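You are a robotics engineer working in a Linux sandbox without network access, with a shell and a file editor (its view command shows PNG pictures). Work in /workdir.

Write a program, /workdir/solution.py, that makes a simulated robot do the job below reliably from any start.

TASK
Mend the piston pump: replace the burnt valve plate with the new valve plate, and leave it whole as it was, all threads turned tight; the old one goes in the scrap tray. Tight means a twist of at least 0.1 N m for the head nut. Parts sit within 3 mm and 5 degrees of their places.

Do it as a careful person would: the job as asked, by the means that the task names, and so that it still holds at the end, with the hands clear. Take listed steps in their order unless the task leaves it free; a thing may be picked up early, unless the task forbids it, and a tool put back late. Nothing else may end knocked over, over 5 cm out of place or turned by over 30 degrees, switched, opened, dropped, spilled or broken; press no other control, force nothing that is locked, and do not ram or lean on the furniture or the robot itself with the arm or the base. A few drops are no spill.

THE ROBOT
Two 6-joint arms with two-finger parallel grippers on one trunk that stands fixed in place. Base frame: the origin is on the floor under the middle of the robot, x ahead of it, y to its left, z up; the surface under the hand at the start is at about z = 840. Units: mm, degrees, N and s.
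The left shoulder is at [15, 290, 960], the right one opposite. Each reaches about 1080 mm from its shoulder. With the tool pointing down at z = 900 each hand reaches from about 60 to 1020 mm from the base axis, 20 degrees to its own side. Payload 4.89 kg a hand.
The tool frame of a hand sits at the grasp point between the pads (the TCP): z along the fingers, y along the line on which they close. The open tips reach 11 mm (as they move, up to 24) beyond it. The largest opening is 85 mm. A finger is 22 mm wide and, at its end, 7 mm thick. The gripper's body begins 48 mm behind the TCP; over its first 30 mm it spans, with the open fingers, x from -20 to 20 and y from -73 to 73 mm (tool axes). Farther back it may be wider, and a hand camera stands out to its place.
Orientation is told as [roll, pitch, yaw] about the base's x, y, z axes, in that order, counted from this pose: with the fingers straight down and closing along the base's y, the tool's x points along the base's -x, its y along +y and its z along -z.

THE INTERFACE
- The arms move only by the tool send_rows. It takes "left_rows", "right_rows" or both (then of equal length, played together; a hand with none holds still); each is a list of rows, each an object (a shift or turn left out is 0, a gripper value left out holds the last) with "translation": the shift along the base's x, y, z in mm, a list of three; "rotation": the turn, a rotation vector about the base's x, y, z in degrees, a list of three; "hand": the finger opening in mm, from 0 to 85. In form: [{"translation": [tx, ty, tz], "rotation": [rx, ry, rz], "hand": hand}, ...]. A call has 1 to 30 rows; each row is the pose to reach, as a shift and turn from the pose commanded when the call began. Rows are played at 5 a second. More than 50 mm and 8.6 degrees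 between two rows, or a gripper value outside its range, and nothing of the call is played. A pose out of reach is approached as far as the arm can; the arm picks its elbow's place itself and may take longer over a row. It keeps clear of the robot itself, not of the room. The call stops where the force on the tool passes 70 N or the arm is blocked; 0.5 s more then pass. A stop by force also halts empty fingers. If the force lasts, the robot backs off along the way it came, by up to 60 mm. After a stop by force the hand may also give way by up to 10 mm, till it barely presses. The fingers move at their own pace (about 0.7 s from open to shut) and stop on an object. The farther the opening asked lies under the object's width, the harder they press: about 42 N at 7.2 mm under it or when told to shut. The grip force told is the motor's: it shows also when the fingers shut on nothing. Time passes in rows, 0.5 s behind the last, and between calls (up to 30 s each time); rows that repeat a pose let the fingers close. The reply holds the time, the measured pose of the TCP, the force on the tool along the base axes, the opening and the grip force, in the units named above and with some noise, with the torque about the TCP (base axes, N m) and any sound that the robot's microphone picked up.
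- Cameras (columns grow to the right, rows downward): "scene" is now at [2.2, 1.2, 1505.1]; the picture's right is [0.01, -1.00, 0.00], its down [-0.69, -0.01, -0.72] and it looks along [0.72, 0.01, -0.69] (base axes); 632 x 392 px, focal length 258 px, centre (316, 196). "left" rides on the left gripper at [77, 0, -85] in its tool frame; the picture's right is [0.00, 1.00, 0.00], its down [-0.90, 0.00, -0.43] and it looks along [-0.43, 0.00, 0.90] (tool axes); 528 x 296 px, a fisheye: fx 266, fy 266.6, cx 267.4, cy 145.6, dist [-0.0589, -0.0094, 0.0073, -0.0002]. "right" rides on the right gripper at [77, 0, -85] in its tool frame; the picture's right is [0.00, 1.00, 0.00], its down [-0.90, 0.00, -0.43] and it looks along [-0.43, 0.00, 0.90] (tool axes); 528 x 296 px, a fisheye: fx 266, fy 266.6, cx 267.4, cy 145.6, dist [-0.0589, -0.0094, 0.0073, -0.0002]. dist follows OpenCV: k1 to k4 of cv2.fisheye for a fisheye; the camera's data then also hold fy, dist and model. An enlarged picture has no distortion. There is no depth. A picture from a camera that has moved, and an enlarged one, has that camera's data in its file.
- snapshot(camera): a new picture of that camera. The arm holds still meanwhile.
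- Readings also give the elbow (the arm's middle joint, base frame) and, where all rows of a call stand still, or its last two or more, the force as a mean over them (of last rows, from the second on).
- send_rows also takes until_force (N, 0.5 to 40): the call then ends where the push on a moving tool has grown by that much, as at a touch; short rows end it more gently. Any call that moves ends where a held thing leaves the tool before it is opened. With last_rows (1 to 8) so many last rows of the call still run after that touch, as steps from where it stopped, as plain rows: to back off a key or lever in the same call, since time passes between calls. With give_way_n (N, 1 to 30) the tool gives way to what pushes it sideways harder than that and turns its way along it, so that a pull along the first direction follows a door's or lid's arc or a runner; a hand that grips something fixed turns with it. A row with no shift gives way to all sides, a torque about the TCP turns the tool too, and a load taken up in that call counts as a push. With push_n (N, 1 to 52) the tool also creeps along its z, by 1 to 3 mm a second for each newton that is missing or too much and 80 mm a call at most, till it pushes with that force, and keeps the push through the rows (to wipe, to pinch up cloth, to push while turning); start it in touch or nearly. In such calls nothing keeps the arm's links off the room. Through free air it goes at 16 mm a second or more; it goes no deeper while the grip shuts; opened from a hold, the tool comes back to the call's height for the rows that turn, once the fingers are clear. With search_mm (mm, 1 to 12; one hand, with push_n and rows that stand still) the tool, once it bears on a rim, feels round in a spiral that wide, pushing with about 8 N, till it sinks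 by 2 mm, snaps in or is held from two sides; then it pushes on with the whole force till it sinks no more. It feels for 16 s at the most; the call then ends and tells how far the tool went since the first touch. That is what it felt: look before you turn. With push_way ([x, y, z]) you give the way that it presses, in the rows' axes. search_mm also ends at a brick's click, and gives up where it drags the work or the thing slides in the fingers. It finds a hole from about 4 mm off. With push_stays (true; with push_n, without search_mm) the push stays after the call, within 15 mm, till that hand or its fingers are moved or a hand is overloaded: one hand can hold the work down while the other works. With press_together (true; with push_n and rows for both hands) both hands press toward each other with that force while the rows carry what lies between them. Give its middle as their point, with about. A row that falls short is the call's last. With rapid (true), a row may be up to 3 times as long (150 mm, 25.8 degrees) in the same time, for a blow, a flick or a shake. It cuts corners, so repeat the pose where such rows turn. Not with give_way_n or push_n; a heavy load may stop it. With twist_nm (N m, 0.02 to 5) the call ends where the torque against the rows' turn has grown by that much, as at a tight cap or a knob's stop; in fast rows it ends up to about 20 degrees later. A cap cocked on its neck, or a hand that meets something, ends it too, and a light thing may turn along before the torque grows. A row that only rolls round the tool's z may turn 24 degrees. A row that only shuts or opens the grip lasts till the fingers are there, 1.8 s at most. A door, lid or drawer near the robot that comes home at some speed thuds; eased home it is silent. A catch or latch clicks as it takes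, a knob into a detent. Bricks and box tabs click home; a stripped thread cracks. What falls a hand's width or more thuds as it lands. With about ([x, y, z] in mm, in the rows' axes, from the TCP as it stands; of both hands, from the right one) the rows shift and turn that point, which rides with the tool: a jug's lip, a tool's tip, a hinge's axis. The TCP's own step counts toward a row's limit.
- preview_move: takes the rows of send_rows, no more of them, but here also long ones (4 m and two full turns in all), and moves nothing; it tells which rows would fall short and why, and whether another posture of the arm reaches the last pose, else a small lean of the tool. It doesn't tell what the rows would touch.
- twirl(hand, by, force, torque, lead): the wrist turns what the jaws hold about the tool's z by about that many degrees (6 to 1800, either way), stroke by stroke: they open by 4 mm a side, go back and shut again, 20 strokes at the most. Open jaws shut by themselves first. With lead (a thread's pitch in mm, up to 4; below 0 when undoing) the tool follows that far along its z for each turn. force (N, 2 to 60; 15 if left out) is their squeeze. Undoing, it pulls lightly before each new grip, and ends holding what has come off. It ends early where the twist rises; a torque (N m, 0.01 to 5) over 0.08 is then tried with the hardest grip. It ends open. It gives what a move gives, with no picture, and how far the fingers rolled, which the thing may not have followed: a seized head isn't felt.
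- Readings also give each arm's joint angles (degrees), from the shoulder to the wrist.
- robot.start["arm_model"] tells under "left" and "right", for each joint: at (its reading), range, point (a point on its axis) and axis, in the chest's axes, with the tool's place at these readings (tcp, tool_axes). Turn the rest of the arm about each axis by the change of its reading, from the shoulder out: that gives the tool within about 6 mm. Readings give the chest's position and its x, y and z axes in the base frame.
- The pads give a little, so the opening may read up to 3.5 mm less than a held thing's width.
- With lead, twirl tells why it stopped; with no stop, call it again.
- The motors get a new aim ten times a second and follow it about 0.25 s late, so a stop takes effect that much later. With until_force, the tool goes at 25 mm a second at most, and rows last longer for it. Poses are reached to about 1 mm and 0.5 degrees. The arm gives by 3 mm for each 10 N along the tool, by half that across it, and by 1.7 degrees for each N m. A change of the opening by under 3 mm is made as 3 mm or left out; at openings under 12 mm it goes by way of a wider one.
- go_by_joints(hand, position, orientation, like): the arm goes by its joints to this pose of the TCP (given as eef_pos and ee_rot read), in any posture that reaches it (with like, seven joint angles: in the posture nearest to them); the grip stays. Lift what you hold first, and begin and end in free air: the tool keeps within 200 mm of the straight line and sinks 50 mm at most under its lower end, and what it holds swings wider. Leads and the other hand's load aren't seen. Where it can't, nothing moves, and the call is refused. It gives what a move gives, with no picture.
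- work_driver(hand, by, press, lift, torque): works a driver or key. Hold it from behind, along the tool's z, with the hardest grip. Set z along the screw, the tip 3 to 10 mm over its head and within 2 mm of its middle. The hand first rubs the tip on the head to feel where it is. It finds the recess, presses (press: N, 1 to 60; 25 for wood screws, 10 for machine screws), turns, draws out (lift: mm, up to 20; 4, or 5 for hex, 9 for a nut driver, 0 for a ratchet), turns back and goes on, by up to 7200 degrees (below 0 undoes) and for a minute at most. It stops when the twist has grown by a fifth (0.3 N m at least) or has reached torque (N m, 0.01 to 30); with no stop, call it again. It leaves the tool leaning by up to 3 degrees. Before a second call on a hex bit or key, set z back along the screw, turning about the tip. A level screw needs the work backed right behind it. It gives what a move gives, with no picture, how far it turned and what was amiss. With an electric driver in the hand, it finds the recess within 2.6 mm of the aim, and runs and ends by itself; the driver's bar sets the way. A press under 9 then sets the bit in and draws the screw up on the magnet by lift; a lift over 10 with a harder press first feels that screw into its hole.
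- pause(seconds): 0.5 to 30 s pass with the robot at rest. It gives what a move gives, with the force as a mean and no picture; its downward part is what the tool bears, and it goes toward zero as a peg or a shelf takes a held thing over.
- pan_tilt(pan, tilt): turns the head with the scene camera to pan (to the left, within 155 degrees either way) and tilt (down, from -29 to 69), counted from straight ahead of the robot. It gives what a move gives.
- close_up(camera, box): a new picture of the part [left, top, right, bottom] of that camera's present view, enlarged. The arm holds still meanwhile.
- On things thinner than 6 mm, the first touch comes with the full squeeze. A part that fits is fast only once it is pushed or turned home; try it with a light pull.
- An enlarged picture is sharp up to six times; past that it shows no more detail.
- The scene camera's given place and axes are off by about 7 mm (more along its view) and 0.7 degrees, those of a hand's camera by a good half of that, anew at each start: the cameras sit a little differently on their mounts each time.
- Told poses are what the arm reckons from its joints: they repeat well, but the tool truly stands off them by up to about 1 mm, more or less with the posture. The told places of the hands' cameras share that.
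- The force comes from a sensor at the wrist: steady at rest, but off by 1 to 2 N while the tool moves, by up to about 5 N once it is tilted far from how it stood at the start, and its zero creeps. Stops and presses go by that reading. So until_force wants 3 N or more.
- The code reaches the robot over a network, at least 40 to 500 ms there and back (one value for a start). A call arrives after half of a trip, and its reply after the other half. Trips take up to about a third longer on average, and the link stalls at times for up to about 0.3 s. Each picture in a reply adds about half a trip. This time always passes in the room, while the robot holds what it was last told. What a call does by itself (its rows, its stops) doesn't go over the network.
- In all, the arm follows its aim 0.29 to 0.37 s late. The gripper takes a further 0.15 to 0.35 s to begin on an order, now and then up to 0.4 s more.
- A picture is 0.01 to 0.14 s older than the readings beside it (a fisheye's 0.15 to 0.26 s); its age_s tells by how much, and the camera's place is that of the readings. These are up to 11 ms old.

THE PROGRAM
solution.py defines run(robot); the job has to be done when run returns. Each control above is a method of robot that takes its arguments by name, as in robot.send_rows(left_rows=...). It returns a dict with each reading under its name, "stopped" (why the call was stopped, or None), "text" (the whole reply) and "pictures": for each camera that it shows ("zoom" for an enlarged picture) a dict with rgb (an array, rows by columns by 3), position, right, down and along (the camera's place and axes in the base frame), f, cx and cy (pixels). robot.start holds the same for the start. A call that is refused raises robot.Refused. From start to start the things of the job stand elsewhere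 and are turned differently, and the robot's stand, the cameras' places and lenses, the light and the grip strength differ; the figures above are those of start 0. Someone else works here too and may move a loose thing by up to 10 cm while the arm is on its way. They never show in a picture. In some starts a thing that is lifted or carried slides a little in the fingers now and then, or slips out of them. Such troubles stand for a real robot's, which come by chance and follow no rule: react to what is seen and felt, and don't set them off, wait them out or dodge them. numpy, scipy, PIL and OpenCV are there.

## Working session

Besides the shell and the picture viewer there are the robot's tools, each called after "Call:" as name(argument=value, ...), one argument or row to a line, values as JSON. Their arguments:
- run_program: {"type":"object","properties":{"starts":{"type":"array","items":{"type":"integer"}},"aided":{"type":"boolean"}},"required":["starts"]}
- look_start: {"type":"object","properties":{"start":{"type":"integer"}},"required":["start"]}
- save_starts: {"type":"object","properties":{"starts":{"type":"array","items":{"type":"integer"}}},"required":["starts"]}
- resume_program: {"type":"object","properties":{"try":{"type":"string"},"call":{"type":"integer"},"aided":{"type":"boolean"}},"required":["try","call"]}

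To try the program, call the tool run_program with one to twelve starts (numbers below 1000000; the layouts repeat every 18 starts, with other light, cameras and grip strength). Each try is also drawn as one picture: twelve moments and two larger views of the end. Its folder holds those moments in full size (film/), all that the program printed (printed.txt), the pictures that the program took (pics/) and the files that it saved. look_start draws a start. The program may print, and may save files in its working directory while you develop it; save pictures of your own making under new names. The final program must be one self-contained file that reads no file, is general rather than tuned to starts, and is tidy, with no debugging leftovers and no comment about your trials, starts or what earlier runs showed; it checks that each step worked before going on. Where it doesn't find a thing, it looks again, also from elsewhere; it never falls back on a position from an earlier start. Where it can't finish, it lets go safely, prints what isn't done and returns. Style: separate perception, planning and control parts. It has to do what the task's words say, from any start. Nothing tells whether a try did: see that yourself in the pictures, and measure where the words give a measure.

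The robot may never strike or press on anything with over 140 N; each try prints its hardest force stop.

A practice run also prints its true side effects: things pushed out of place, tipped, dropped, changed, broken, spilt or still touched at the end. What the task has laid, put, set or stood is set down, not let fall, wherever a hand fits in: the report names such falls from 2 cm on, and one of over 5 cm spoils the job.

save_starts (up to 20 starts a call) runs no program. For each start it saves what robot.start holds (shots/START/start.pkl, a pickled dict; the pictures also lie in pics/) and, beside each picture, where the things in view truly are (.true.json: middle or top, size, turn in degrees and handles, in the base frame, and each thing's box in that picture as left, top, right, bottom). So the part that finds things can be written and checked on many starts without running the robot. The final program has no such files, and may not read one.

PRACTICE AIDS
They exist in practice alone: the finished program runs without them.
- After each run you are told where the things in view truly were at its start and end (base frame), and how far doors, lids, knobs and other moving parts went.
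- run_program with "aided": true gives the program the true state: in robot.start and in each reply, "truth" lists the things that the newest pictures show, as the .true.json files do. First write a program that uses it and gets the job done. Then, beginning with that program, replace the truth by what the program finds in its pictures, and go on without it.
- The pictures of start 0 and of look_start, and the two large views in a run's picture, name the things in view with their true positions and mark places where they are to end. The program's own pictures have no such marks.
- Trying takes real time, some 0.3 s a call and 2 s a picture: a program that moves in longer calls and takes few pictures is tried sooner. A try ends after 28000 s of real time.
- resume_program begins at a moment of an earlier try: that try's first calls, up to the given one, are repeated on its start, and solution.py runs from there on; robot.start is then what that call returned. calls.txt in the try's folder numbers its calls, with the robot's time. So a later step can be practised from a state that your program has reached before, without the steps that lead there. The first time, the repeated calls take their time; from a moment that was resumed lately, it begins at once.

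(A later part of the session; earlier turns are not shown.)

```bash
cd /workdir && cat dev/build.sh && wc -l src/*.py && dev/build.sh && awk 'length>120' solution.py | wc -l && python -m pyflakes solution.py; cat src/a_model.py src/b_perception.py
```

```text
#!/bin/bash
# build.sh [extra files...]
cd /workdir; cat src/a_model.py src/b_perception.py src/c_planning.py src/d_control.py src/e_job.py "$@" > solution.py; python3 -m py_compile solution.py && wc -l solution.py
  155 src/a_model.py
  384 src/b_perception.py
  305 src/c_planning.py
  146 src/d_control.py
  711 src/e_job.py
 1701 total
1701 solution.py
0
"""Replace the burnt valve plate of the piston pump.

One arm undoes the four head nuts, lays head and oil baffle aside, puts the burnt plate in
the scrap tray, fits the new plate and builds the pump up again.

The file has five parts: the model, perception, planning, control and the job itself.
Units are mm, degrees, N and N m. A pose is [x, y, z, yaw, lean about x, lean about y].
"""
from copy import copy
from dataclasses import dataclass, replace
from functools import partial
from itertools import product

import cv2
import numpy as np
from scipy.optimize import least_squares, minimize
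from scipy.spatial.transform import Rotation

# ======================================================================================
# Model: the shapes of robot and parts
# ======================================================================================

BENCH = 840.0           # rough height of the bench, refined by touch
MAT = 2.0               # thickness of the mat
TIP = 24.8              # reach of the nearly shut fingertips beyond the TCP
OPEN = 85.0
CAMERA_BACK = 77.0      # a hand's camera stands so far behind its fingers
YAW_RANGE = 168.0       # usable roll of the hand to either side of the arm's azimuth

# Heights on the pump, above the bench.
PLATE_SEAT, HEAD_SEAT, BAFFLE_SEAT, NUT_SEAT = 128.0, 132.0, 147.0, 166.0
PIN_TOP, STUD_TOP, PUMP_TOP = 159.0, 175.0, 192.0
PUMP_RADIUS, LUG_RADIUS = 62.0, 78.0
BASE_SIDE = TRAY_SIDE = 150.0
BASE_TOP, TRAY_FLOOR, TRAY_RIM = 12.0, 6.0, 30.0
BOLT_CIRCLE, BOLT_TOP = 88.0, 18.0      # a bolt stands in each corner of the base

STUD_CIRCLE = 44.0
STUD_ANGLES = (40.0, 230.0, 140.0, 310.0)       # crosswise; uneven, so parts fit one way only
PITCH = 1.25
CAP_OFFSET = 10.5                               # red cap at -y, blue cap at +y of the head


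class Trouble(Exception):
    """A step did not work."""


class Lost(Trouble):
    """A part has left the fingers, or is not where they reach for it."""


class Blocked(Trouble):
    """The arm has met something."""


def heading(angle):
    angle = np.radians(angle)
    return np.stack([np.cos(angle), np.sin(angle)], -1)


def bearing(vector):
    return np.degrees(np.arctan2(vector[1], vector[0]))


def turned(xy, angle):
    xy = np.asarray(xy, float)
    return xy[..., :1] * heading(angle) + xy[..., 1:2] * heading(angle + 90)


def wrap(angle, period=360.0):
    return (angle + period / 2) % period - period / 2


def distance(a, b):
    return np.linalg.norm(np.asarray(a, float)[..., :2] - np.asarray(b, float)[..., :2], axis=-1)


def pose(xy, z, yaw, lean=(0.0, 0.0)):
    return np.array([xy[0], xy[1], z, yaw, *lean], float)


def shifted(start, xy=(0.0, 0.0), z=0.0, yaw=0.0):
    return start + pose(xy, z, yaw)


def at_height(start, z):
    return shifted(start, z=z - start[2])


def rotation(where):
    """The turn of a pose as a matrix: first its yaw, then its lean."""
    lean = Rotation.from_rotvec([where[4], where[5], 0], degrees=True)
    return (lean * Rotation.from_euler("z", where[3], degrees=True)).as_matrix()


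def tool_axes(where):
    """The tool's x, y and z in the base frame, as columns."""
    return rotation(where) * [-1, 1, -1]


@dataclass(frozen=True)
class Kind:
    """A sort of part. Heights count from its foot."""
    height: float
    radius: float
    seat: float             # height of its foot on the pump, above the bench
    hold: float             # height of the TCP while it is held
    width: float            # finger opening while it is held
    opening: float          # finger opening on the way to it
    grip_yaw: float         # yaw of the hand against the part's own angle ...
    grip_step: float        # ... and the step in which that grip repeats
    rough_step: float       # the step in which there is a grip that does for fetching it
    room: float             # radius to keep free round it on the bench
    circles: tuple = ()     # round edges seen from above as (x, y, z, radius), the rim first
    tipped: float = 0.0     # how far it has fallen over toward its own angle

    def rim(self, place):
        """The middle of the topmost wide edge of such a part at that pose."""
        return place[:3] + [0, 0, self.circles[0][2] if self.circles else 0]


HOLES = tuple((*STUD_CIRCLE * heading(a), 4.0, 4.6) for a in STUD_ANGLES)
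PORTS = tuple((*36.0 * heading(a), 4.0, 3.2) for a in (0, 90, 180, 270))
PLATE = Kind(height=31, radius=53, seat=PLATE_SEAT, hold=33, width=16.7, opening=30,
             grip_yaw=0, grip_step=180, rough_step=60, room=65, circles=((0, 0, 4.0, 53.0), *HOLES, *PORTS))
HEAD = Kind(height=56, radius=53, seat=HEAD_SEAT, hold=61, width=25.8, opening=42,
            grip_yaw=90, grip_step=180, rough_step=90, room=80,
            circles=((0, 0, 34.0, 53.0), (0, -CAP_OFFSET, 56.0, 8.5), (0, CAP_OFFSET, 56.0, 8.5)))
BAFFLE = Kind(height=11, radius=22, seat=BAFFLE_SEAT, hold=24, width=42.2, opening=54,
              grip_yaw=0, grip_step=180, rough_step=45, room=50,
              circles=((0, 0, 11.0, 21.1), (0, 0, 11.0, 5.4)))
NUT = Kind(height=18, radius=8.5, seat=NUT_SEAT, hold=33, width=12.9, opening=26,
           grip_yaw=0, grip_step=60, rough_step=15, room=24)
LYING_NUT = replace(NUT, tipped=94, hold=27.3, width=14.2, opening=32, grip_step=360, room=45)
UPTURNED_NUT = replace(LYING_NUT, tipped=180, hold=31, grip_step=60)
NUTS = NUT, LYING_NUT, UPTURNED_NUT


@dataclass(eq=False)
class Part:
    """One part and where it was last seen or put."""
    name: str
    kind: Kind
    place: np.ndarray = None    # pose of the middle of its foot
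    on_pump: bool = False
    askew: bool = False         # it does not stand flat on the bench
    misses: tuple = ()          # yaws at which the hand has failed to take it from there
    home: np.ndarray = None     # its place on the pump
    booked: np.ndarray = None   # circles on the bench that are kept free for it, its own first

    @property
    def xy(self):
        return self.place[:2]


# ======================================================================================
# Perception: from pictures to places
# ======================================================================================

NO_FIX = np.zeros(7)
BLACKS = (0.45, 0.25)       # black is darker than this share of its ground: in light shade, in deep shade


class View:
    """A picture with its camera. `fix` corrects the mount: shift, turn and focal length."""

    def __init__(self, picture, fix=NO_FIX):
        self.picture = picture
        left, _, right = np.linalg.svd(np.array([picture[k] for k in ("right", "down", "along")]).T)
        axes = left @ right
        self.origin = np.asarray(picture["position"], float) + axes @ fix[:3]
        self.axes = axes @ Rotation.from_rotvec(fix[3:6], degrees=True).as_matrix()
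        self.focal = (1 + fix[6]) * np.array([picture["f"], picture.get("fy", picture["f"])])
        self.centre = np.array([picture["cx"], picture["cy"]])

    def seen_from(self, place):
        """The same view in the frame of a part at that pose."""
        local, turn = copy(self), rotation(place)
        local.origin, local.axes = (self.origin - place[:3]) @ turn, turn.T @ self.axes
        return local

    def project(self, points):
        local = (np.asarray(points, float) - self.origin) @ self.axes
        flat = local[..., :2] / np.maximum(local[..., 2:], 1.0)
        if "dist" in self.picture:
            spread = np.linalg.norm(flat, axis=-1, keepdims=True) + 1e-12
            angle = np.arctan(spread)
            flat = flat / spread * angle * np.polyval([*self.picture["dist"][::-1], 1], angle ** 2)
        return flat * self.focal + self.centre

    def on_plane(self, pixels, z):
        """Where the rays of an undistorted picture meet the level z."""
        rays = np.c_[(pixels - self.centre) / self.focal, np.ones(len(pixels))] @ self.axes.T
        return self.origin[:2] + rays[:, :2] * ((z - self.origin[2]) / rays[:, 2:])

    def colours(self, xy, z):
        """The colours seen at a 2-D array of points on the level z."""
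        pixels = self.project(np.dstack([xy, np.full(xy.shape[:2], z)])).astype(np.float32)
        rgb = np.asarray(self.picture["rgb"], np.float32)
        return cv2.remap(rgb, pixels[..., 0], pixels[..., 1], cv2.INTER_LINEAR)


class Chart:
    """A square of the level z as if seen from straight above; columns are x, rows are y."""

    def __init__(self, view, centre, half, z, cell):
        steps = np.arange(-half, half + cell / 2, cell)
        self.cell = cell
        self.xy = np.dstack(np.meshgrid(centre[0] + steps, centre[1] + steps))
        self.rgb = view.colours(self.xy, z)

    def sample(self, layer, xy):
        cells = ((xy - self.xy[0, 0]) / self.cell).reshape(len(xy), -1, 2).astype(np.float32)
        found = cv2.remap(layer.astype(np.float32), cells[..., 0], cells[..., 1], cv2.INTER_LINEAR)
        return found.reshape(xy.shape[:-1])

    def tinted(self, tint):
        """Mask of the cells that have one of the bench's colours, in light or shade."""
        red, green, blue = cv2.split(cv2.GaussianBlur(self.rgb, (0, 0), 0.8) + 3)
        if tint == "green":
            return (green > 1.3 * red) & (green > 1.07 * blue)
        if tint == "red":
            return (red > 1.7 * green) & (red > 1.7 * blue)
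        if tint == "blue":
            return (blue > 1.6 * red) & (blue > 1.15 * green)
        return (red > 1.22 * blue) & (green > 1.1 * blue) & (red > 0.98 * green) & (red < 1.6 * green)

    def blobs(self, mask):
        """The connected pieces of a mask, the largest first."""
        count, labels, stats, _ = cv2.connectedComponentsWithStats(mask.astype(np.uint8))
        order = sorted(range(1, count), key=lambda i: -stats[i, cv2.CC_STAT_AREA])
        return [labels == i for i in order[:40]]

    def room(self, mask):
        """For each cell, the distance to the nearest cell outside the mask."""
        return self.cell * cv2.distanceTransform(mask.astype(np.uint8), cv2.DIST_L2, 5)

    def roundness(self, radius):
        """For each cell, how much of a circle round it is lined by edges (up to 1)."""
        smooth = cv2.GaussianBlur(np.log(self.rgb + 25), (0, 0), 1.2)
        along_x = cv2.Sobel(smooth, cv2.CV_32F, 1, 0) / 8
        along_y = cv2.Sobel(smooth, cv2.CV_32F, 0, 1) / 8
        strength = (along_x ** 2 + along_y ** 2).sum(2) + 0.04 ** 2
        doubled = (along_x ** 2 - along_y ** 2).sum(2), 2 * (along_x * along_y).sum(2)
        size = int(radius / self.cell) + 3
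        rows, columns = np.mgrid[-size:size + 1, -size:size + 1]
        ring = np.exp(-(np.hypot(rows, columns) - radius / self.cell) ** 2)
        ring, twice = ring / ring.sum(), 2 * np.arctan2(rows, columns)
        return sum(cv2.filter2D(layer / strength, -1, ring * wave(twice), borderType=cv2.BORDER_CONSTANT)
                   for layer, wave in zip(doubled, (np.cos, np.sin)))


def morphed(mask, how, size):
    return cv2.morphologyEx(mask.astype(np.uint8), how, np.ones((size, size))) > 0


def beside_square(xy, centre, angle, side):
    return np.abs(turned(xy - centre, -angle)).max(-1) - side / 2


def in_square(xy, centre, angle, side):
    return beside_square(xy, centre, angle, side) < 0


def find_pump(view):
    """Rough place of the pump in a scene picture: the square blue base on the green mat."""
    chart = Chart(view, (700, 0), 900, BENCH + 8, 5.0)
    blue, green = (chart.tinted(tint).astype(np.float32) for tint in ("blue", "green"))
    steps = chart.cell * np.arange(-32, 33)
    window = np.dstack(np.meshgrid(steps, steps))

    def share(layer, area):
        return cv2.filter2D(layer, -1, area / area.sum(), borderType=cv2.BORDER_CONSTANT)

    score = np.zeros(blue.shape)
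    for angle in range(0, 90, 9):
        base = in_square(window, 0, angle, BASE_SIDE)
        margin = in_square(window, 0, angle, BASE_SIDE + 50) & ~base
        score = np.maximum(score, np.minimum(share(blue - green, base), share(green - blue, margin)))
    if score.max() < 0.08:
        return None
    best = chart.xy.reshape(-1, 2)[score.argmax()]
    return chart.xy[(score > 0.85 * score.max()) & (distance(chart.xy, best) < 60)].mean(0)


def find_tray(view, near, within):
    """Middle and angle of the red tray, and whether all of it is in view."""
    chart = Chart(view, near, within + TRAY_SIDE, BENCH + TRAY_RIM - 8, 3.0)
    for piece in chart.blobs(chart.tinted("red"))[:1]:
        if piece.sum() * chart.cell ** 2 > 0.1 * TRAY_SIDE ** 2:
            middle, size, angle = cv2.minAreaRect(chart.xy[piece].astype(np.float32))
            return np.array(middle), angle, bool(np.abs(np.array(size) - TRAY_SIDE).max() < 16)
    return None


def bare_bench(view, near):
    """A chart of the bench with the masks of bare mat and of bare mat or wood."""
    chart = Chart(view, near, 640, BENCH, 5.0)
    red, _, blue = cv2.split(chart.rgb)
    mat, wood, pale = chart.tinted("green") & (chart.rgb.max(2) > 20), chart.tinted("wood"), False
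    if wood.any():
        wood &= red - blue > 0.45 * np.percentile((red - blue)[wood], 90)       # warm light tints the floor too
        pale = (chart.rgb > 0.87 * np.median(chart.rgb[wood], 0)).all(2) & (red > 1.03 * blue)
    bare = morphed(mat | wood, cv2.MORPH_CLOSE, 4)
    specks = morphed(bare | pale, cv2.MORPH_CLOSE, 5) & ((chart.rgb.min(2) > 235) | (chart.room(~mat) < 12))
    glare = chart.room(bare | pale | specks) > 30       # paper is pale too, but has print close by
    return chart, morphed(mat, cv2.MORPH_OPEN, 3), bare | glare


def find_discs(view, kind, near, foot, within, count=1):
    """The likeliest middles of a round part near a place, as (likeness, place)."""
    _, _, z, radius = kind.circles[0]
    chart = Chart(view, near, within + radius + 8, foot + z, 1.0 if within < 60 else 1.5)
    score = chart.roundness(radius) * (distance(chart.xy, near) <= within)
    found = []
    while len(found) < count and score.max() > 0.22:
        found.append((score.max(), chart.xy.reshape(-1, 2)[score.argmax()]))
        score = score * (distance(chart.xy, found[-1][1]) > radius)
    return found


def find_fallen(view, kind, near, bench, within, possible):
    """Rough poses of a round part, on the bench or on something else, that are `possible`; the likeliest first."""
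    found = [(score - rise / 1000, pose(xy, bench + rise, 0)) for rise in np.arange(2, PUMP_TOP + 6, 13)
             for score, xy in find_discs(view, kind, near, bench + rise, within, count=4)]
    spots, sights = [], []
    for _, spot in sorted(found, key=lambda item: -item[0]):
        sight = view.project(kind.rim(spot))
        if possible(spot) and all(distance(sight, other) > 12 for other in sights):
            spots.append(spot)
            sights.append(sight)
    return spots


def head_angle(view, xy, foot):
    """The head's angle, from its red and blue caps."""
    chart = Chart(view, xy, 30, foot + HEAD.height, 0.5)
    red, _, blue = cv2.split(chart.rgb + 10)
    redness = cv2.blur((red - blue) / (red + blue), (15, 15))
    angles = np.arange(360.0)
    arms = CAP_OFFSET * heading(angles + 90)
    score = np.minimum(chart.sample(redness, xy - arms), -chart.sample(redness, xy + arms))
    if score.max() < 0.06:
        return None
    return bearing(heading(angles[score > 0.7 * score.max()]).sum(0))


def plate_angle(view, xy, foot):
    """A valve plate's angle, from the uneven ring of its holes."""
    _, _, z, radius = HOLES[0]
    chart = Chart(view, xy, 56, foot + z, 0.5)
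    holes = cv2.dilate(chart.roundness(radius), np.ones((3, 3)))
    angles = np.arange(0.0, 360.0, 0.5)
    score = np.mean([chart.sample(holes, xy + STUD_CIRCLE * heading(angles + a)) for a in STUD_ANGLES], 0)
    best = angles[score.argmax()]
    rival = score[np.abs(wrap(angles - best)) > 20].max()
    return best if score.max() > max(0.3, rival + 0.06) else None


def spoke_count(radius):
    return 90 if radius > 20 else 24


def edge_pixels(view, kind, place, span):
    """For each circle of a part at that pose: the pixels of the edges near it."""
    view, found = view.seen_from(place), []
    for x, y, z, radius in kind.circles:
        reach = min(span, radius / 2)
        offsets = np.arange(-reach - 0.4, reach + 0.45, 0.1)
        spokes = heading(np.linspace(0, 360, spoke_count(radius), endpoint=False))
        xy = (x, y) + spokes[:, None] * (radius + offsets)[:, None]
        colours = cv2.GaussianBlur(view.colours(xy, z), (9, 1), 2.0)
        change = np.linalg.norm(colours[:, 8:] - colours[:, :-8], axis=2)
        edges = xy[np.arange(len(xy)), change.argmax(1) + 4][change.max(1) > 10]
        found.append(view.project(np.c_[edges, np.full(len(edges), z)]))
    return found


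def edge_errors(view, kind, place, pixels):
    """How far each edge lies from its circle, circle by circle."""
    view = view.seen_from(place)
    return [distance(view.on_plane(edges, z), (x, y)) - radius
            for (x, y, z, radius), edges in zip(kind.circles, pixels)]


def support(view, kind, place, slack=0.6):
    """For each circle of a part at that pose: the share of it along which an edge is seen."""
    errors = edge_errors(view, kind, place, edge_pixels(view, kind, place, 0.9 + slack))
    return np.array([(np.abs(own) < slack).sum() / spoke_count(circle[3]) for own, circle in zip(errors, kind.circles)])


def measure_disc(view, kind, guess, within, slack=0.6, askew=False):
    """Pose of a head, plate or baffle near a guess, in an enlarged picture, or None.

    Unless it may lie askew, it is taken to have the guessed level and lean.
    """
    def errors(change):
        return np.concatenate([*edge_errors(view, kind, place + change @ freedom, pixels), change / 100])

    local, freedom = view.seen_from(guess), np.eye(6 if askew else 4, 6)
    found = find_discs(local, kind, (0, 0), 0, within)
    if not found:
        return None
    xy = found[0][1]
    angle = 0 if kind is BAFFLE else (head_angle if kind is HEAD else plate_angle)(local, xy, 0)
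    if angle is None:
        return None
    place = guess + np.r_[rotation(guess) @ [*xy, 0], angle, 0, 0]
    for span in (2.5 + slack, 1.5 + slack, 0.9 + slack):
        pixels = edge_pixels(view, kind, place, span)
        if len(pixels[0]) < 30:
            return None
        place = place + least_squares(errors, np.zeros(len(freedom)), loss="cauchy", f_scale=slack / 2).x @ freedom
    shares, sight = support(view, kind, place, slack), kind.rim(place) - view.origin
    if askew:
        return place if shares.mean() > 0.6 else None
    if shares[0] < 0.4 or abs(place[2] - guess[2]) > 12 * slack:
        return None
    return place + np.r_[sight * (guess[2] - place[2]) / sight[2], 0, 0, 0]


def measure_fallen(view, kind, guess, within):
    """As measure_disc, for a part that may lie askew or a little higher or lower than guessed."""
    def likeness(one):
        found = find_discs(view.seen_from(one), kind, (0, 0), 0, within)
        return found[0][0] - 0.004 * np.hypot(*one[4:]) if found else 0

    leans = (-18, -9, 0, 9, 18)
    guesses = [guess + (0, 0, rise, 0, *lean) for rise in (-8, 0, 8) for lean in product(leans, leans)]
    places = (measure_disc(view, kind, one, within, askew=True) for one in sorted(guesses, key=likeness)[:-5:-1])
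    return next((place for place in places if place is not None), None)


def calibrate(pictures, places, foot, known=None):
    """A hand camera's mount and the head's pose, from views all round the head.

    With the head's pose known, one view will do. Returns fix, pose and how far the views disagree.
    """
    places = [at_height(own, foot) for own in places]
    place = pose(np.mean(places, 0), foot, bearing(heading(np.array(places)[:, 3]).sum(0))) if known is None else known
    fix, freedom = NO_FIX, np.eye(6)[[0, 1, 3] if known is None else []]

    def errors(values):
        rows = [edge_errors(View(picture, values[:7]), HEAD, place + values[7:] @ freedom, edges)
                for picture, edges in zip(pictures, pixels)]
        doubts = values[:7] / [10, 10, 10, 1, 1, 1, 0.002]
        return np.concatenate([*(circle for row in rows for circle in row), doubts])

    for span in (4.0, 2.0, 1.5):
        pixels = [edge_pixels(View(picture, fix), HEAD, own, span) for picture, own in zip(pictures, places)]
        solved = least_squares(errors, np.r_[fix, np.zeros(len(freedom))], loss="soft_l1", f_scale=span / 10).x
        fix, place = solved[:7], place + solved[7:] @ freedom
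        places = [place] * len(pictures)
    checks = [measure_disc(View(picture, fix), HEAD, place, 6) for picture in pictures]
    return fix, place, np.median([np.inf if own is None else distance(own, place) for own in checks])


def blackness(chart, share):
    """Two layers from -1 to 1: where a small thing is black, and where it is black or gleams grey."""
    def closed(layer, span):
        smooth = cv2.GaussianBlur(layer, (0, 0), span / 35 / chart.cell)
        return cv2.morphologyEx(smooth, cv2.MORPH_CLOSE, np.ones((int(span / chart.cell),) * 2))

    rgb = cv2.GaussianBlur(chart.rgb, (0, 0), 0.2 / chart.cell) + 1
    level = rgb.max(2)
    ground, tint = closed(level, 35), level[..., None] - rgb
    untinted = closed((8 + rgb[..., 0] - 0.85 * level) / 5, 4)      # shadows on mat and base keep their tint
    black = np.minimum(3.75 * (1 - level / ground / share), untinted)
    faded = (0.55 * closed(tint, 35) / ground[..., None] - tint / level[..., None]).max(2)
    grey = np.min([(faded - 0.06) / 0.06, (0.32 - tint.max(2) / level) / 0.06, (170 - level) / 20], 0)
    return np.clip([black, np.maximum(black, grey)], -1, 1)


def find_nuts(view, near, foot, within):
    """Rough places of the nut-sized black spots near a place, the nearest first."""
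    chart = Chart(view, near, within + 30, foot + NUT.height / 2, 1.0)
    places = []
    for black, dark in (blackness(chart, share) > 0 for share in BLACKS):
        for piece in chart.blobs(morphed(dark, cv2.MORPH_OPEN, 5)):
            xy = chart.xy[piece].mean(0)
            if (130 < piece.sum() < 620 and black[piece].mean() > 0.4 and distance(chart.xy[piece], xy).max() < 20
                    and all(distance(xy, other) > 12 for other in places)):
                places.append(xy)
    return sorted((xy for xy in places if distance(xy, near) <= within), key=lambda xy: distance(xy, near))


def nut_solids(kind, angle):
    """Corners of a nut's flange and hexagon, from the point of the surface under its middle."""
    flange, hexagon = NUT.radius * heading(np.arange(0, 360, 15)), 7.5 * heading(np.arange(0, 360, 60))
    turn = Rotation.from_euler("yz", [kind.tipped, angle], degrees=True)
    solids = [turn.apply(np.vstack([np.c_[ring, np.full(len(ring), z - NUT.height / 2)] for z in levels]))
              for ring, levels in ((flange, (0, 2.5)), (hexagon, (2.5, NUT.height)))]
    return [corners - [0, 0, np.vstack(solids)[:, 2].min()] for corners in solids]


def fit_nut(view, chart, black, level):
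    """How well a nut's outline fits the black spot amid a chart (up to 1), with its posture and pose."""
    def outline(kind, place):
        drawn = np.zeros(black.shape, np.uint8)
        for corners in nut_solids(kind, place[2]):
            xy = view.on_plane(view.project(corners + [*place[:2], level]), level + NUT.height / 2)
            cells = np.round(16 * (xy - chart.xy[0, 0]) / chart.cell).astype(np.int32)
            cv2.fillConvexPoly(drawn, cv2.convexHull(cells), 255, cv2.LINE_AA, 4)
        return drawn / 255

    def refine(kind, angle):
        start = np.r_[chart.xy.mean((0, 1)), angle]
        simplex = start + np.vstack([np.zeros(3), np.diag([1.5, 1.5, kind.grip_step / 12 + 7])])
        result = minimize(lambda place: -(outline(kind, place) * black).sum(), start, method="Nelder-Mead",
                          options={"initial_simplex": simplex, "xatol": 0.05, "fatol": 5})
        return result.fun, kind, result.x

    fits = [refine(kind, angle) for kind in NUTS for angle in np.linspace(0, kind.grip_step, 5)[1:]]
    _, kind, place = min(fits, key=lambda fit: fit[0])
    inside = outline(kind, place) > 0.5
    around = morphed(black > 0, cv2.MORPH_OPEN, 11) & (chart.room(~inside) < 4)
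    return (black[inside] > 0).sum() / max(1, (inside | around).sum()), kind, pose(place, level, place[2])


def measure_nut(view, near, level):
    """Posture and pose of a nut from its outline, or None."""
    chart, fits = Chart(view, near, 26, level + NUT.height / 2, 0.2), []
    for black in (layer for share in BLACKS for layer in blackness(chart, share)[::-1]):
        fits.append(fit_nut(view, chart, black, level))
        if fits[-1][0] > 0.93:
            break
    likeness, kind, place = max(fits, key=lambda fit: fit[0])
    return (kind, place) if likeness > 0.8 else None


def measure_part(view, kind, guess, within, askew):
    """Posture and pose of any part near a guess, in an enlarged picture, or None."""
    if kind in NUTS:
        spots = find_nuts(view, guess[:2], guess[2], within)
        return next(filter(None, (measure_nut(view, xy, guess[2]) for xy in spots)), None)
    place = (measure_fallen if askew else measure_disc)(view, kind, guess, within)
    return None if place is None else (kind, place)
python3.13: No module named pyflakes
```

```bash
cd /workdir && cat src/c_planning.py src/d_control.py
```

```text
# ======================================================================================
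# Planning: reach, clearance, grasps and places to lay things
# ======================================================================================

UPPER_ARM, FOREARM, WRIST_SIDE, WRIST_BACK, WRIST_UP = 425.0, 392.0, 134.0, 100.0, 242.0
HOVER = 68.0            # a load lifted by this much passes over any loose part
SPARE_ROOM = (25.0, 12.0, 0.0)      # kept round a loose part beyond what it needs: the most that fits
TIPPED_TILT, RIGHTING_TILT = -40.0, 32.0        # lean of the hand as it takes a tipped nut and as it stands it up

# The open hand with its camera as balls (x, y, z, radius) in the tool frame.
HAND_BALLS = np.array([(0, side * 42, -22, 22) for side in (-1, 1)]
                      + [(0, side * 48, -60, 26) for side in (-1, 1)]
                      + [(0, 0, -z, 44) for z in range(90, 250, 30)]
                      + [(CAMERA_BACK, 0, -88, 31), (48, 0, -100, 30)], float)


def hand_balls(where, balls=HAND_BALLS):
    return np.c_[where[:3] + balls[:, :3] @ tool_axes(where).T, balls[:, 3]]


def finger_balls(where, opening):
    """The corners of the finger pads as small balls."""
    corners = product((-10, 10), np.outer((-1, 1), opening / 2 + np.array([1, 6])).flat, (0, TIP - 1), [1])
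    return hand_balls(where, np.array(list(corners)))


def block_clearance(balls, aside, top):
    """Clearance from something with upright sides, given how far each ball's middle is beside it."""
    gaps = np.array([aside, balls[:, 2] - top])
    return (np.linalg.norm(np.maximum(gaps, 0), axis=0) + np.minimum(gaps.max(0), 0) - balls[:, 3]).min()


def cylinder_clearance(balls, xy, radius, top):
    return block_clearance(balls, distance(balls, xy) - radius, top)


def footprint(kind, hand):
    """Circles (x, y, radius) to keep free round a part at the origin: its own, and those under a leaning hand."""
    low = [(x, y, radius) for x, y, z, radius in hand_balls(hand)[2:] if z - radius < HEAD.height]
    return np.array([(0, 0, kind.room), *low], float)


class Reach:
    """The geometry of one arm, elbow up."""

    def __init__(self, side, start):
        self.inward = 1.0 if side == "right" else -1.0
        self.shoulder = np.add(start["chest position"], start["arm_model"][side]["point"][0])

    def azimuth(self, xy):
        away = np.asarray(xy)[:2] - self.shoulder[:2]
        return bearing(away) - self.inward * np.degrees(np.arcsin(min(1, WRIST_SIDE / np.hypot(*away))))

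    def yaw_like(self, xy, yaw, step=360.0):
        """Of the yaws a whole number of steps apart, the one nearest to the arm's azimuth."""
        return self.azimuth(xy) + wrap(yaw - self.azimuth(xy), step)

    def wrist(self, where):
        """The three wrist joints, from the hand inward."""
        along = tool_axes(where)[:, 2]
        outer = where[:3] - WRIST_UP * along
        left = np.r_[heading(self.azimuth(outer) + 90), 0]
        forward = np.cross(along, left)
        middle = outer - WRIST_BACK * forward / np.linalg.norm(forward)
        return outer, middle, middle - self.inward * WRIST_SIDE * left

    def reaches(self, where):
        stretch = np.linalg.norm(self.wrist(where)[2] - self.shoulder)
        return 250 < stretch < UPPER_ARM + FOREARM - 6 and abs(where[3] - self.azimuth(where)) <= YAW_RANGE

    def drawn_in(self, where, most=120):
        """The pose, drawn toward the shoulder until the arm reaches it; as it is if that takes too much."""
        poses = (shifted(where, -back * heading(self.azimuth(where))) for back in range(0, most + 1, 15))
        return next(filter(self.reaches, poses), where)

    def balls(self, where):
        """Wrist and forearm as balls. The wrist's housings stand out beyond its joints."""
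        outer, middle, inner = self.wrist(where)
        span = np.linalg.norm(inner - self.shoulder)
        out = (inner - self.shoulder) / span
        up = np.array([0, 0, 1]) - out[2] * out
        along = (span ** 2 + UPPER_ARM ** 2 - FOREARM ** 2) / (2 * span)
        rise = np.sqrt(max(0, UPPER_ARM ** 2 - along ** 2))
        elbow = self.shoulder + along * out + rise * up / np.linalg.norm(up)
        links = np.vstack([np.linspace(outer, 1.45 * middle - 0.45 * outer, 5),
                           np.linspace(middle, 1.3 * inner - 0.3 * middle, 6), np.linspace(inner, elbow, 12)])
        return np.c_[links, np.full(len(links), 45)]


@dataclass
class Site:
    """The pump's axis and angle, and the height of the bench."""
    xy: np.ndarray
    angle: float
    bench: float
    top: float = PUMP_TOP       # more while a fallen part may lie on the pump

    def studs(self):
        return [self.xy + STUD_CIRCLE * heading(self.angle + a) for a in STUD_ANGLES]

    def posts(self):
        """What stands up from the pump, as (xy, radius, top): the nuts, the head's block and the base's bolts."""
        nuts = [(xy, NUT.radius, NUT_SEAT + NUT.height) for xy in self.studs()]
        bolts = [(self.xy + BOLT_CIRCLE * heading(self.angle + a), 8, BOLT_TOP) for a in range(45, 360, 90)]
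        return [(xy, radius, self.bench + top) for xy, radius, top in (*nuts, (self.xy, 22, PUMP_TOP), *bolts)]

    def travel_height(self, hold=TIP):
        """Height of the TCP at which fingers or load pass over the pump."""
        return self.bench + self.top + 12 + hold

    def leaflet_clearance(self, balls):
        """Clearance from the wedge right of the pump in which its leaning leaflet may stand."""
        along, across = turned(balls[:, :2] - self.xy, -self.angle).T
        height = balls[:, 2] - self.bench
        gaps = [np.abs(along - 20) - 190, height - 213, 0.82 * (across + 114) + 0.57 * height]
        return (np.max(gaps, 0) - balls[:, 3]).min()


@dataclass
class Approach:
    """The way to a part on the bench: from travel height to a view of it, then to the grip."""
    top: np.ndarray
    hover: np.ndarray
    grip: np.ndarray
    pump: float             # smallest clearances on the way
    leaflet: float
    tilt: float = 0.0
    aside: float = 0.0      # the fingers stand so far ahead of the part's middle
    clear: bool = False     # bare bench is seen all round hand and arm
    merit: float = 0.0


def grip_pose(kind, place, yaw, tilt=0.0):
    """The hand on a part at that pose, leaning against it by tilt about the line on which the fingers close."""
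    tips = place[:3] + rotation(place)[:, 2] * (kind.hold - TIP + 9 * abs(np.sin(np.radians(tilt))))
    hand = np.r_[tips, yaw, place[4:] + tilt * heading(yaw - 90)]
    hand[:3] -= TIP * tool_axes(hand)[:, 2]
    return hand


def way_to(reach, site, kind, place, grip):
    """The way down to a grip on a part, wide of the pump and drawn in as far as the reach needs; None if blocked."""
    atop = place[2] > site.bench + PLATE_SEAT
    wide = 0 if atop else max(0, LUG_RADIUS + kind.radius - distance(place, site.xy))
    hover = shifted(grip, wide * heading(bearing(place[:2] - site.xy)), HOVER)
    top = reach.drawn_in(at_height(hover, max(site.travel_height(grip[2] - place[2]), hover[2])))
    if not (reach.reaches(top) and reach.reaches(hover)):
        return None
    slope = np.linspace(hover, top, 5)
    balls = np.vstack([shape(where) for where in (grip, *slope) for shape in (hand_balls, reach.balls)])
    pump = 30 if atop else cylinder_clearance(balls, site.xy, PUMP_RADIUS, site.bench + PUMP_TOP)
    if distance(top, hover) > 0:
        load = place[:2] + slope[:, :2] - grip[:2]
        pump = min(pump, distance(load, site.xy).min() - PUMP_RADIUS - kind.radius)
    return Approach(top, hover, grip, pump, site.leaflet_clearance(balls)) if pump > 3 else None


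def plan_approach(reach, layout, part, things, rough):
    """The clearest and most upright way to a part off the pump, or None if there is none.

    `things` are the round things about, as (xy, radius, top). A rough grip only serves to
    fetch the part: the hand may lean, and turn and stand aside to keep its fingers off a wall.
    """
    def room_for_hand(grip, aside):
        grip = shifted(grip, aside * heading(grip[3]))
        balls = np.vstack([hand_balls(grip), finger_balls(grip, kind.opening)])
        gap = min(5, layout.wall_clearance(balls), *(cylinder_clearance(balls, *thing) for thing in things))
        return gap + 3 * min(gap, 0) - 0.6 * abs(aside), aside

    site, kind, ways = layout.site, part.kind, []
    azimuth = reach.azimuth(part.xy)
    asides = (0, -6, 6) if rough and kind in NUTS else [0]
    for turn in np.arange(0, 360, kind.rough_step if rough else kind.grip_step):
        yaw = reach.yaw_like(part.xy, part.place[3] + kind.grip_yaw + turn)
        on_pump = wrap(site.angle + kind.grip_yaw + turn - reach.azimuth(site.xy))
        if not rough and abs(on_pump) > YAW_RANGE:
            continue
        skew = abs(wrap(turn, min(kind.grip_step, 90))) if kind in NUTS else 0
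        doubt = 0.02 * abs(yaw - azimuth) + 0.2 * skew + 10 * sum(abs(yaw - miss) < 20 for miss in part.misses)
        tilts = np.arange(-40, 41, 5 if kind in NUTS else 2.5)
        if not rough or abs(yaw - azimuth) >= 155:
            tilts = [TIPPED_TILT if kind.tipped and not rough else 0.0]
        for tilt in tilts:
            way = way_to(reach, site, kind, part.place, grip_pose(kind, part.place, yaw, tilt))
            if way:
                room, way.aside = max(room_for_hand(way.grip, aside) for aside in asides)
                way.tilt, way.clear = tilt, layout.is_clear([*hand_balls(way.grip), *reach.balls(way.grip)])
                way.merit = (min(way.pump, 30) + 0.5 * min(way.leaflet, 10) + room + 15 * way.clear
                             - 0.3 * abs(tilt) - doubt)
                ways.append(way)
    return max(ways, key=lambda way: way.merit, default=None)


class Layout:
    """Where on the bench there is room to lay parts, going by a scene picture."""

    def __init__(self, view, pump_seen, site, tray):
        self.chart, mat, bare = bare_bench(view, pump_seen)
        self.chart.xy += site.xy - pump_seen
        self.site, self.tray, self.eye = site, tray, view.origin
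        low = self.hidden_by(site.xy, site.angle, BASE_SIDE + 40, BASE_TOP)
        low |= self.hidden_by(*tray, TRAY_SIDE + 50, TRAY_RIM)
        self.room, self.headroom = self.chart.room(bare), self.chart.room(bare | low)
        self.on_mat, self.off_mat = self.chart.room(mat | low), self.chart.room(~mat)
        self.mat = cv2.convexHull(self.chart.xy[mat & self.chart.blobs(mat | low)[0]].astype(np.float32))
        self.backdrop, self.spare = self.headroom, SPARE_ROOM[0]

    def hidden_by(self, centre, angle, side, height):
        """Mask of the cells that lie under or behind a square box."""
        xy = self.chart.xy
        nearer = xy + (self.eye[:2] - xy) * height / (self.eye[2] - self.site.bench)
        return in_square(xy, centre, angle, side) | in_square(nearer, centre, angle, side)

    def add_view(self, view):
        """Count in the bare bench that a picture from elsewhere shows."""
        _, _, bare = bare_bench(view, self.site.xy)
        self.room, self.headroom = (self.chart.room(bare | (known > 0)) for known in (self.room, self.headroom))

    def level(self, xy):
        """Height of the surface at a place."""
        site = self.site
        if in_square(xy, site.xy, site.angle, BASE_SIDE):
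            return site.bench + BASE_TOP
        if in_square(xy, *self.tray, TRAY_SIDE):
            return site.bench + TRAY_FLOOR
        return site.bench + MAT * (cv2.pointPolygonTest(self.mat, xy.tolist(), False) > 0)

    def wall_clearance(self, balls):
        """Clearance from the pump's base and from the tray's wall."""
        site, xy = self.site, balls[:, :2]
        base = beside_square(xy, site.xy, site.angle, BASE_SIDE)
        wall = np.abs(beside_square(xy, *self.tray, TRAY_SIDE - 6)) - 5
        return min(block_clearance(balls, base, site.bench + BASE_TOP),
                   block_clearance(balls, wall, site.bench + TRAY_RIM))

    def clearance(self, xy, z):
        """Free radius round points at the height z: bare bench lies under them or is seen behind them."""
        scale = (self.eye[2] - self.site.bench) / (self.eye[2] - z)
        behind = self.eye[:2] + scale * (xy - self.eye[:2])
        return np.maximum(self.chart.sample(self.headroom, xy), self.chart.sample(self.backdrop, behind) / scale / 1.4)

    def ball_margins(self, xy, balls):
        """For each ball low enough to meet clutter: its clearance when it is shifted by xy."""
        return [self.clearance(xy + ball[:2], ball[2]) - ball[3]
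                for ball in balls if ball[2] - ball[3] < self.site.bench + 220]

    def is_clear(self, balls):
        return all(margin > 5 for margin in self.ball_margins(np.zeros((1, 2)), balls))

    def low_road(self, reach, kind, place, way):
        """Poses that take a load from over its place up to travel height, low for as long as there is room."""
        site, road = self.site, [way.hover, way.top]
        for along in np.arange(20, distance(place, site.xy) - 0.71 * BASE_SIDE - kind.radius, 20):
            shift = along * heading(bearing(site.xy - place[:2]))
            nearer = way_to(reach, site, kind, shifted(place, shift), shifted(way.grip, shift))
            load = (*(place[:2] + shift), place[2] + HOVER, kind.radius)
            if not (nearer and nearer.pump > 15
                    and self.is_clear([load, *hand_balls(nearer.hover), *reach.balls(nearer.hover)])):
                break
            road = [way.hover, nearer.hover, nearer.top]
        return road

    def costs(self, kind, put, take, taken, lanes):
        """For each cell, how poor a place it is for a part; infinite where there is no room. See spot."""
        xy, site = self.chart.xy, self.site
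        away, stretch = distance(xy, site.xy), distance(xy, take[0].shoulder)
        margins = [self.room - kind.room + 10, self.headroom - 65, away - 135, 900 - stretch,
                   np.maximum(self.on_mat, self.off_mat - 10) - kind.radius - 5,
                   beside_square(xy, *self.tray, TRAY_SIDE) - kind.opening / 2 - 20]
        for _, hand in (put, take):
            margins += self.ball_margins(xy, hand_balls(shifted(hand, z=site.bench)))
            margins += [distance(xy + own[:2], other) - own[2] - other[2] + 10
                        for own, other in product(footprint(kind, hand), taken)]
        margin = np.min(margins, 0)
        cost = away + 20 * np.maximum(self.spare - margin, 0) + 3 * np.maximum(stretch - 800, 0)
        cost += 400 * ((self.on_mat > 0) != (kind is BAFFLE))     # brass shows best on the mat, steel on wood
        cost += 150 * (put[0] is not take[0])
        for end in lanes:
            cost += 250 * (np.min([distance(xy, on) for on in np.linspace(site.xy, end, 12)], 0) < 70)
        return np.where(margin > 5, cost, np.inf)

    def admits(self, kind, xy, reach, hand):
        """Whether an arm gets down to a part at that place, well clear of pump and clutter."""
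        way = way_to(reach, self.site, kind, pose(xy, self.site.bench, 0), shifted(hand, xy, self.site.bench))
        return way is not None and way.pump > 25 and self.is_clear(reach.balls(way.grip))

    def spot(self, kind, ways, taken, lanes):
        """A free place for a part and the hand's pose for laying it there, or None.

        Each of the `ways` tells how it is laid down and how it is taken up again, both as an arm's
        reach and the hand's pose with the part at the origin. `taken` lists circles to keep out of,
        `lanes` the places between which and the pump it had better not lie.
        """
        site, cells = self.site, self.chart.xy.reshape(-1, 2)
        costs = np.ravel([self.costs(kind, *way, taken, lanes) for way in ways])
        for index in np.argsort(costs, kind="stable")[:np.isfinite(costs).sum()]:
            (put, take), place = ways[index // len(cells)], cells[index % len(cells)]
            farther = place + 10 * heading(take[0].azimuth(place))
            load = np.linspace(*([*end, site.travel_height(0), 25] for end in (site.xy, place)), 12)
            if (site.leaflet_clearance(load) > 0
                    and self.admits(kind, place, *put) and self.admits(kind, farther, *take)):
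                return place.copy(), put[1]
        return None


# ======================================================================================
# Control: moving one arm and using its camera
# ======================================================================================

def line(start, end, step=40.0, turn=7.5):
    """Rows (pose, opening) from one pose to another. A lean turns along with the yaw."""
    start, end = (np.r_[where[:4], turned(where[4:], -where[3])] for where in (start, end))
    change = end - start
    count = np.ceil(max(1, np.linalg.norm(change[:3]) / step, np.linalg.norm(change[3:]) / turn))
    return [(np.r_[where[:4], turned(where[4:], where[3])], None)
            for where in np.linspace(start, end, int(count) + 1)[1:]]


def roll(start, end, turn=23.5):
    """Rows of a quick turn about the upright tool."""
    return line(start, end, turn=turn)


class Arm:
    """One arm. `aim` is the pose last commanded, `at` the one last measured."""

    def __init__(self, robot, side):
        self.robot, self.side = robot, side
        self.reach = Reach(side, robot.start)
        self._read(robot.start)
        self.aim = self.at.copy()
        self.fix = NO_FIX
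        self._first_picture, self._first_pose = robot.start["pictures"][side], self.at

    def _read(self, reply):
        def reading(name):
            return np.asarray(reply[f"{self.side}_{name}"], float)

        self.push, self.twist, self.width = reading("ft_force")[2], reading("torque")[2], reading("width")
        turn = Rotation.from_euler("xyz", reading("ee_rot"), degrees=True)
        up = turn.apply([0, 0, 1])
        lean = np.degrees(np.arccos(min(1, up[2]))) * heading(bearing(up) + 90)
        yaw = bearing((Rotation.from_rotvec([*lean, 0], degrees=True).inv() * turn).apply([1, 0, 0]))
        joints = reading("joint angles")
        wound = self.reach.inward * (joints[0] - joints[6])
        self.at = np.r_[reading("eef_pos"), wound + wrap(yaw - wound), lean]

    def _send(self, rows, guards):
        axes, sent = tool_axes(self.aim), []
        for where, opening in rows:
            turn = Rotation.from_matrix(tool_axes(where) @ axes.T).as_rotvec(degrees=True)
            sent.append({"translation": (where[:3] - self.aim[:3]).tolist(), "rotation": turn.tolist()})
            if opening is not None:
                sent[-1]["hand"] = float(opening)
        reply = self.robot.send_rows(**{f"{self.side}_rows": sent}, **guards)
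        self._read(reply)
        stop = reply["stopped"]
        if not stop:
            self.aim = rows[-1][0].copy()
        elif "until_force" in guards and "row's line" in stop:
            corners = [self.aim] + [where for where, _ in rows]
            way = np.vstack([np.linspace(a, b, 50) for a, b in zip(corners, corners[1:])])
            self.aim = way[np.linalg.norm(way - self.at, axis=1).argmin()]
        else:
            self.aim = self.at.copy()
            if not ("twist_nm" in guards and "torque grew" in stop):
                raise (Lost if "left the tool" in stop else Blocked)(stop)
        return bool(stop)

    def play(self, rows, **guards):
        """Play any number of rows. True if one of the guards ended them early."""
        return any(self._send(rows[i:i + 30], guards) for i in range(0, len(rows), 30))

    def glide(self, rows, **guards):
        """Play rows that end in free air, and see that the hand got there."""
        if self.play(rows, **guards):
            raise Blocked("something is in the hand's way")
        error = self.at - self.aim
        if np.linalg.norm(error) > 5:
            self.aim = self.at.copy()
            raise Trouble("the hand fell short of its pose")
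        self.aim = self.aim + 0.3 * error

    def move(self, *poses, opening=None, step=40.0):
        """Go through poses in free air without cutting corners; the fingers move on the last leg."""
        rows, last = [], self.aim
        for where in poses:
            if where is not poses[-1] and np.linalg.norm(where - last) < 1:
                continue
            upright_turn = abs(where[3] - last[3]) > 8 and np.abs(np.delete(where - last, 3)).max() < 1e-6
            leg = roll(last, where) if upright_turn and np.hypot(*last[4:]) < 0.3 else line(last, where, step)
            if where is poses[-1]:
                leg[0] = (leg[0][0], opening)
            rows += [(last, None)] * (2 if rows else 0) + leg
            last = where
        self.glide(rows)

    def venture(self, target):
        """Go slowly through air that is not known to be free."""
        self.glide(line(self.aim, target, 10), until_force=15)

    def travel(self, target, height, opening=None):
        """Go up to the height, turn, cross over and come down to the target."""
        up = self.reach.drawn_in(at_height(self.aim, max(height, min(self.aim[2], target[2]))))
        spun = up.copy()
        if np.hypot(*up[4:]) < 0.3:
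            spun[3] = np.clip(target[3], *(self.reach.azimuth(up) + np.array([-YAW_RANGE, YAW_RANGE])))
        over = at_height(target, max(height, target[2]))
        legs = [up, spun] if self.aim[2] < height + 20 else [at_height(spun, self.aim[2])]
        # A leaning hand swings its wrist outward as it turns, so the crossing may have to be drawn in.
        inward = max((self.reach.drawn_in(where) - where for where, _ in line(legs[-1], over)), key=np.linalg.norm)
        if inward.any():
            legs += [legs[-1] + inward, over + inward]
        self.move(*legs, *([over] if over[2] > target[2] + 1 else []), target, opening=opening)

    def feel(self, *poses, force, step=5.0, opening=None):
        """Go slowly through poses. True if something resisted with that force on the way."""
        rows = [row for a, b in zip((self.aim, *poses), poses) for row in line(a, b, step)]
        return self.play([(rows[0][0], opening), *rows[1:]], until_force=force)

    def set_down(self, target, beyond, force):
        """Feel down to a pose and a little beyond it, slowing for the touch. True if there was one."""
        near = at_height(target, min(self.aim[2], target[2] + 8))
        return self.play(line(self.aim, near, 5) + line(near, shifted(target, z=-beyond), 2), until_force=force)

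    def fingers(self, opening):
        self.play([(self.aim, opening)])

    def holds(self, kind):
        return -1.5 < self.width - kind.width < 3

    def snapshot(self):
        return View(self.robot.snapshot(camera=self.side)["pictures"][self.side], self.fix)

    def close_up(self, xy, z, radius):
        """An enlarged view of a circle on the level z, or None if it lies outside the picture."""
        first, turn = self._first_picture, tool_axes(self.at) @ tool_axes(self._first_pose).T
        now = dict(first, **{key: turn @ first[key] for key in ("right", "down", "along")},
                   position=self.at[:3] + turn @ (first["position"] - self._first_pose[:3]))
        ring = xy + radius * heading(np.arange(0, 360, 30))
        pixels = View(now, self.fix).project(np.c_[ring, np.full(len(ring), z)])
        size = np.array(np.shape(first["rgb"])[1::-1])
        middle = (pixels.min(0) + pixels.max(0)) / 2
        if (middle < 0).any() or (middle > size).any():
            return None
        side = int(np.clip(np.ptp(pixels, axis=0).max(), 80, size.min()))
        corner = np.clip(middle - side / 2, 0, size - side).astype(int)
        reply = self.robot.close_up(camera=self.side, box=[*corner.tolist(), *(corner + side).tolist()])
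        return View(reply["pictures"]["zoom"], self.fix)
```

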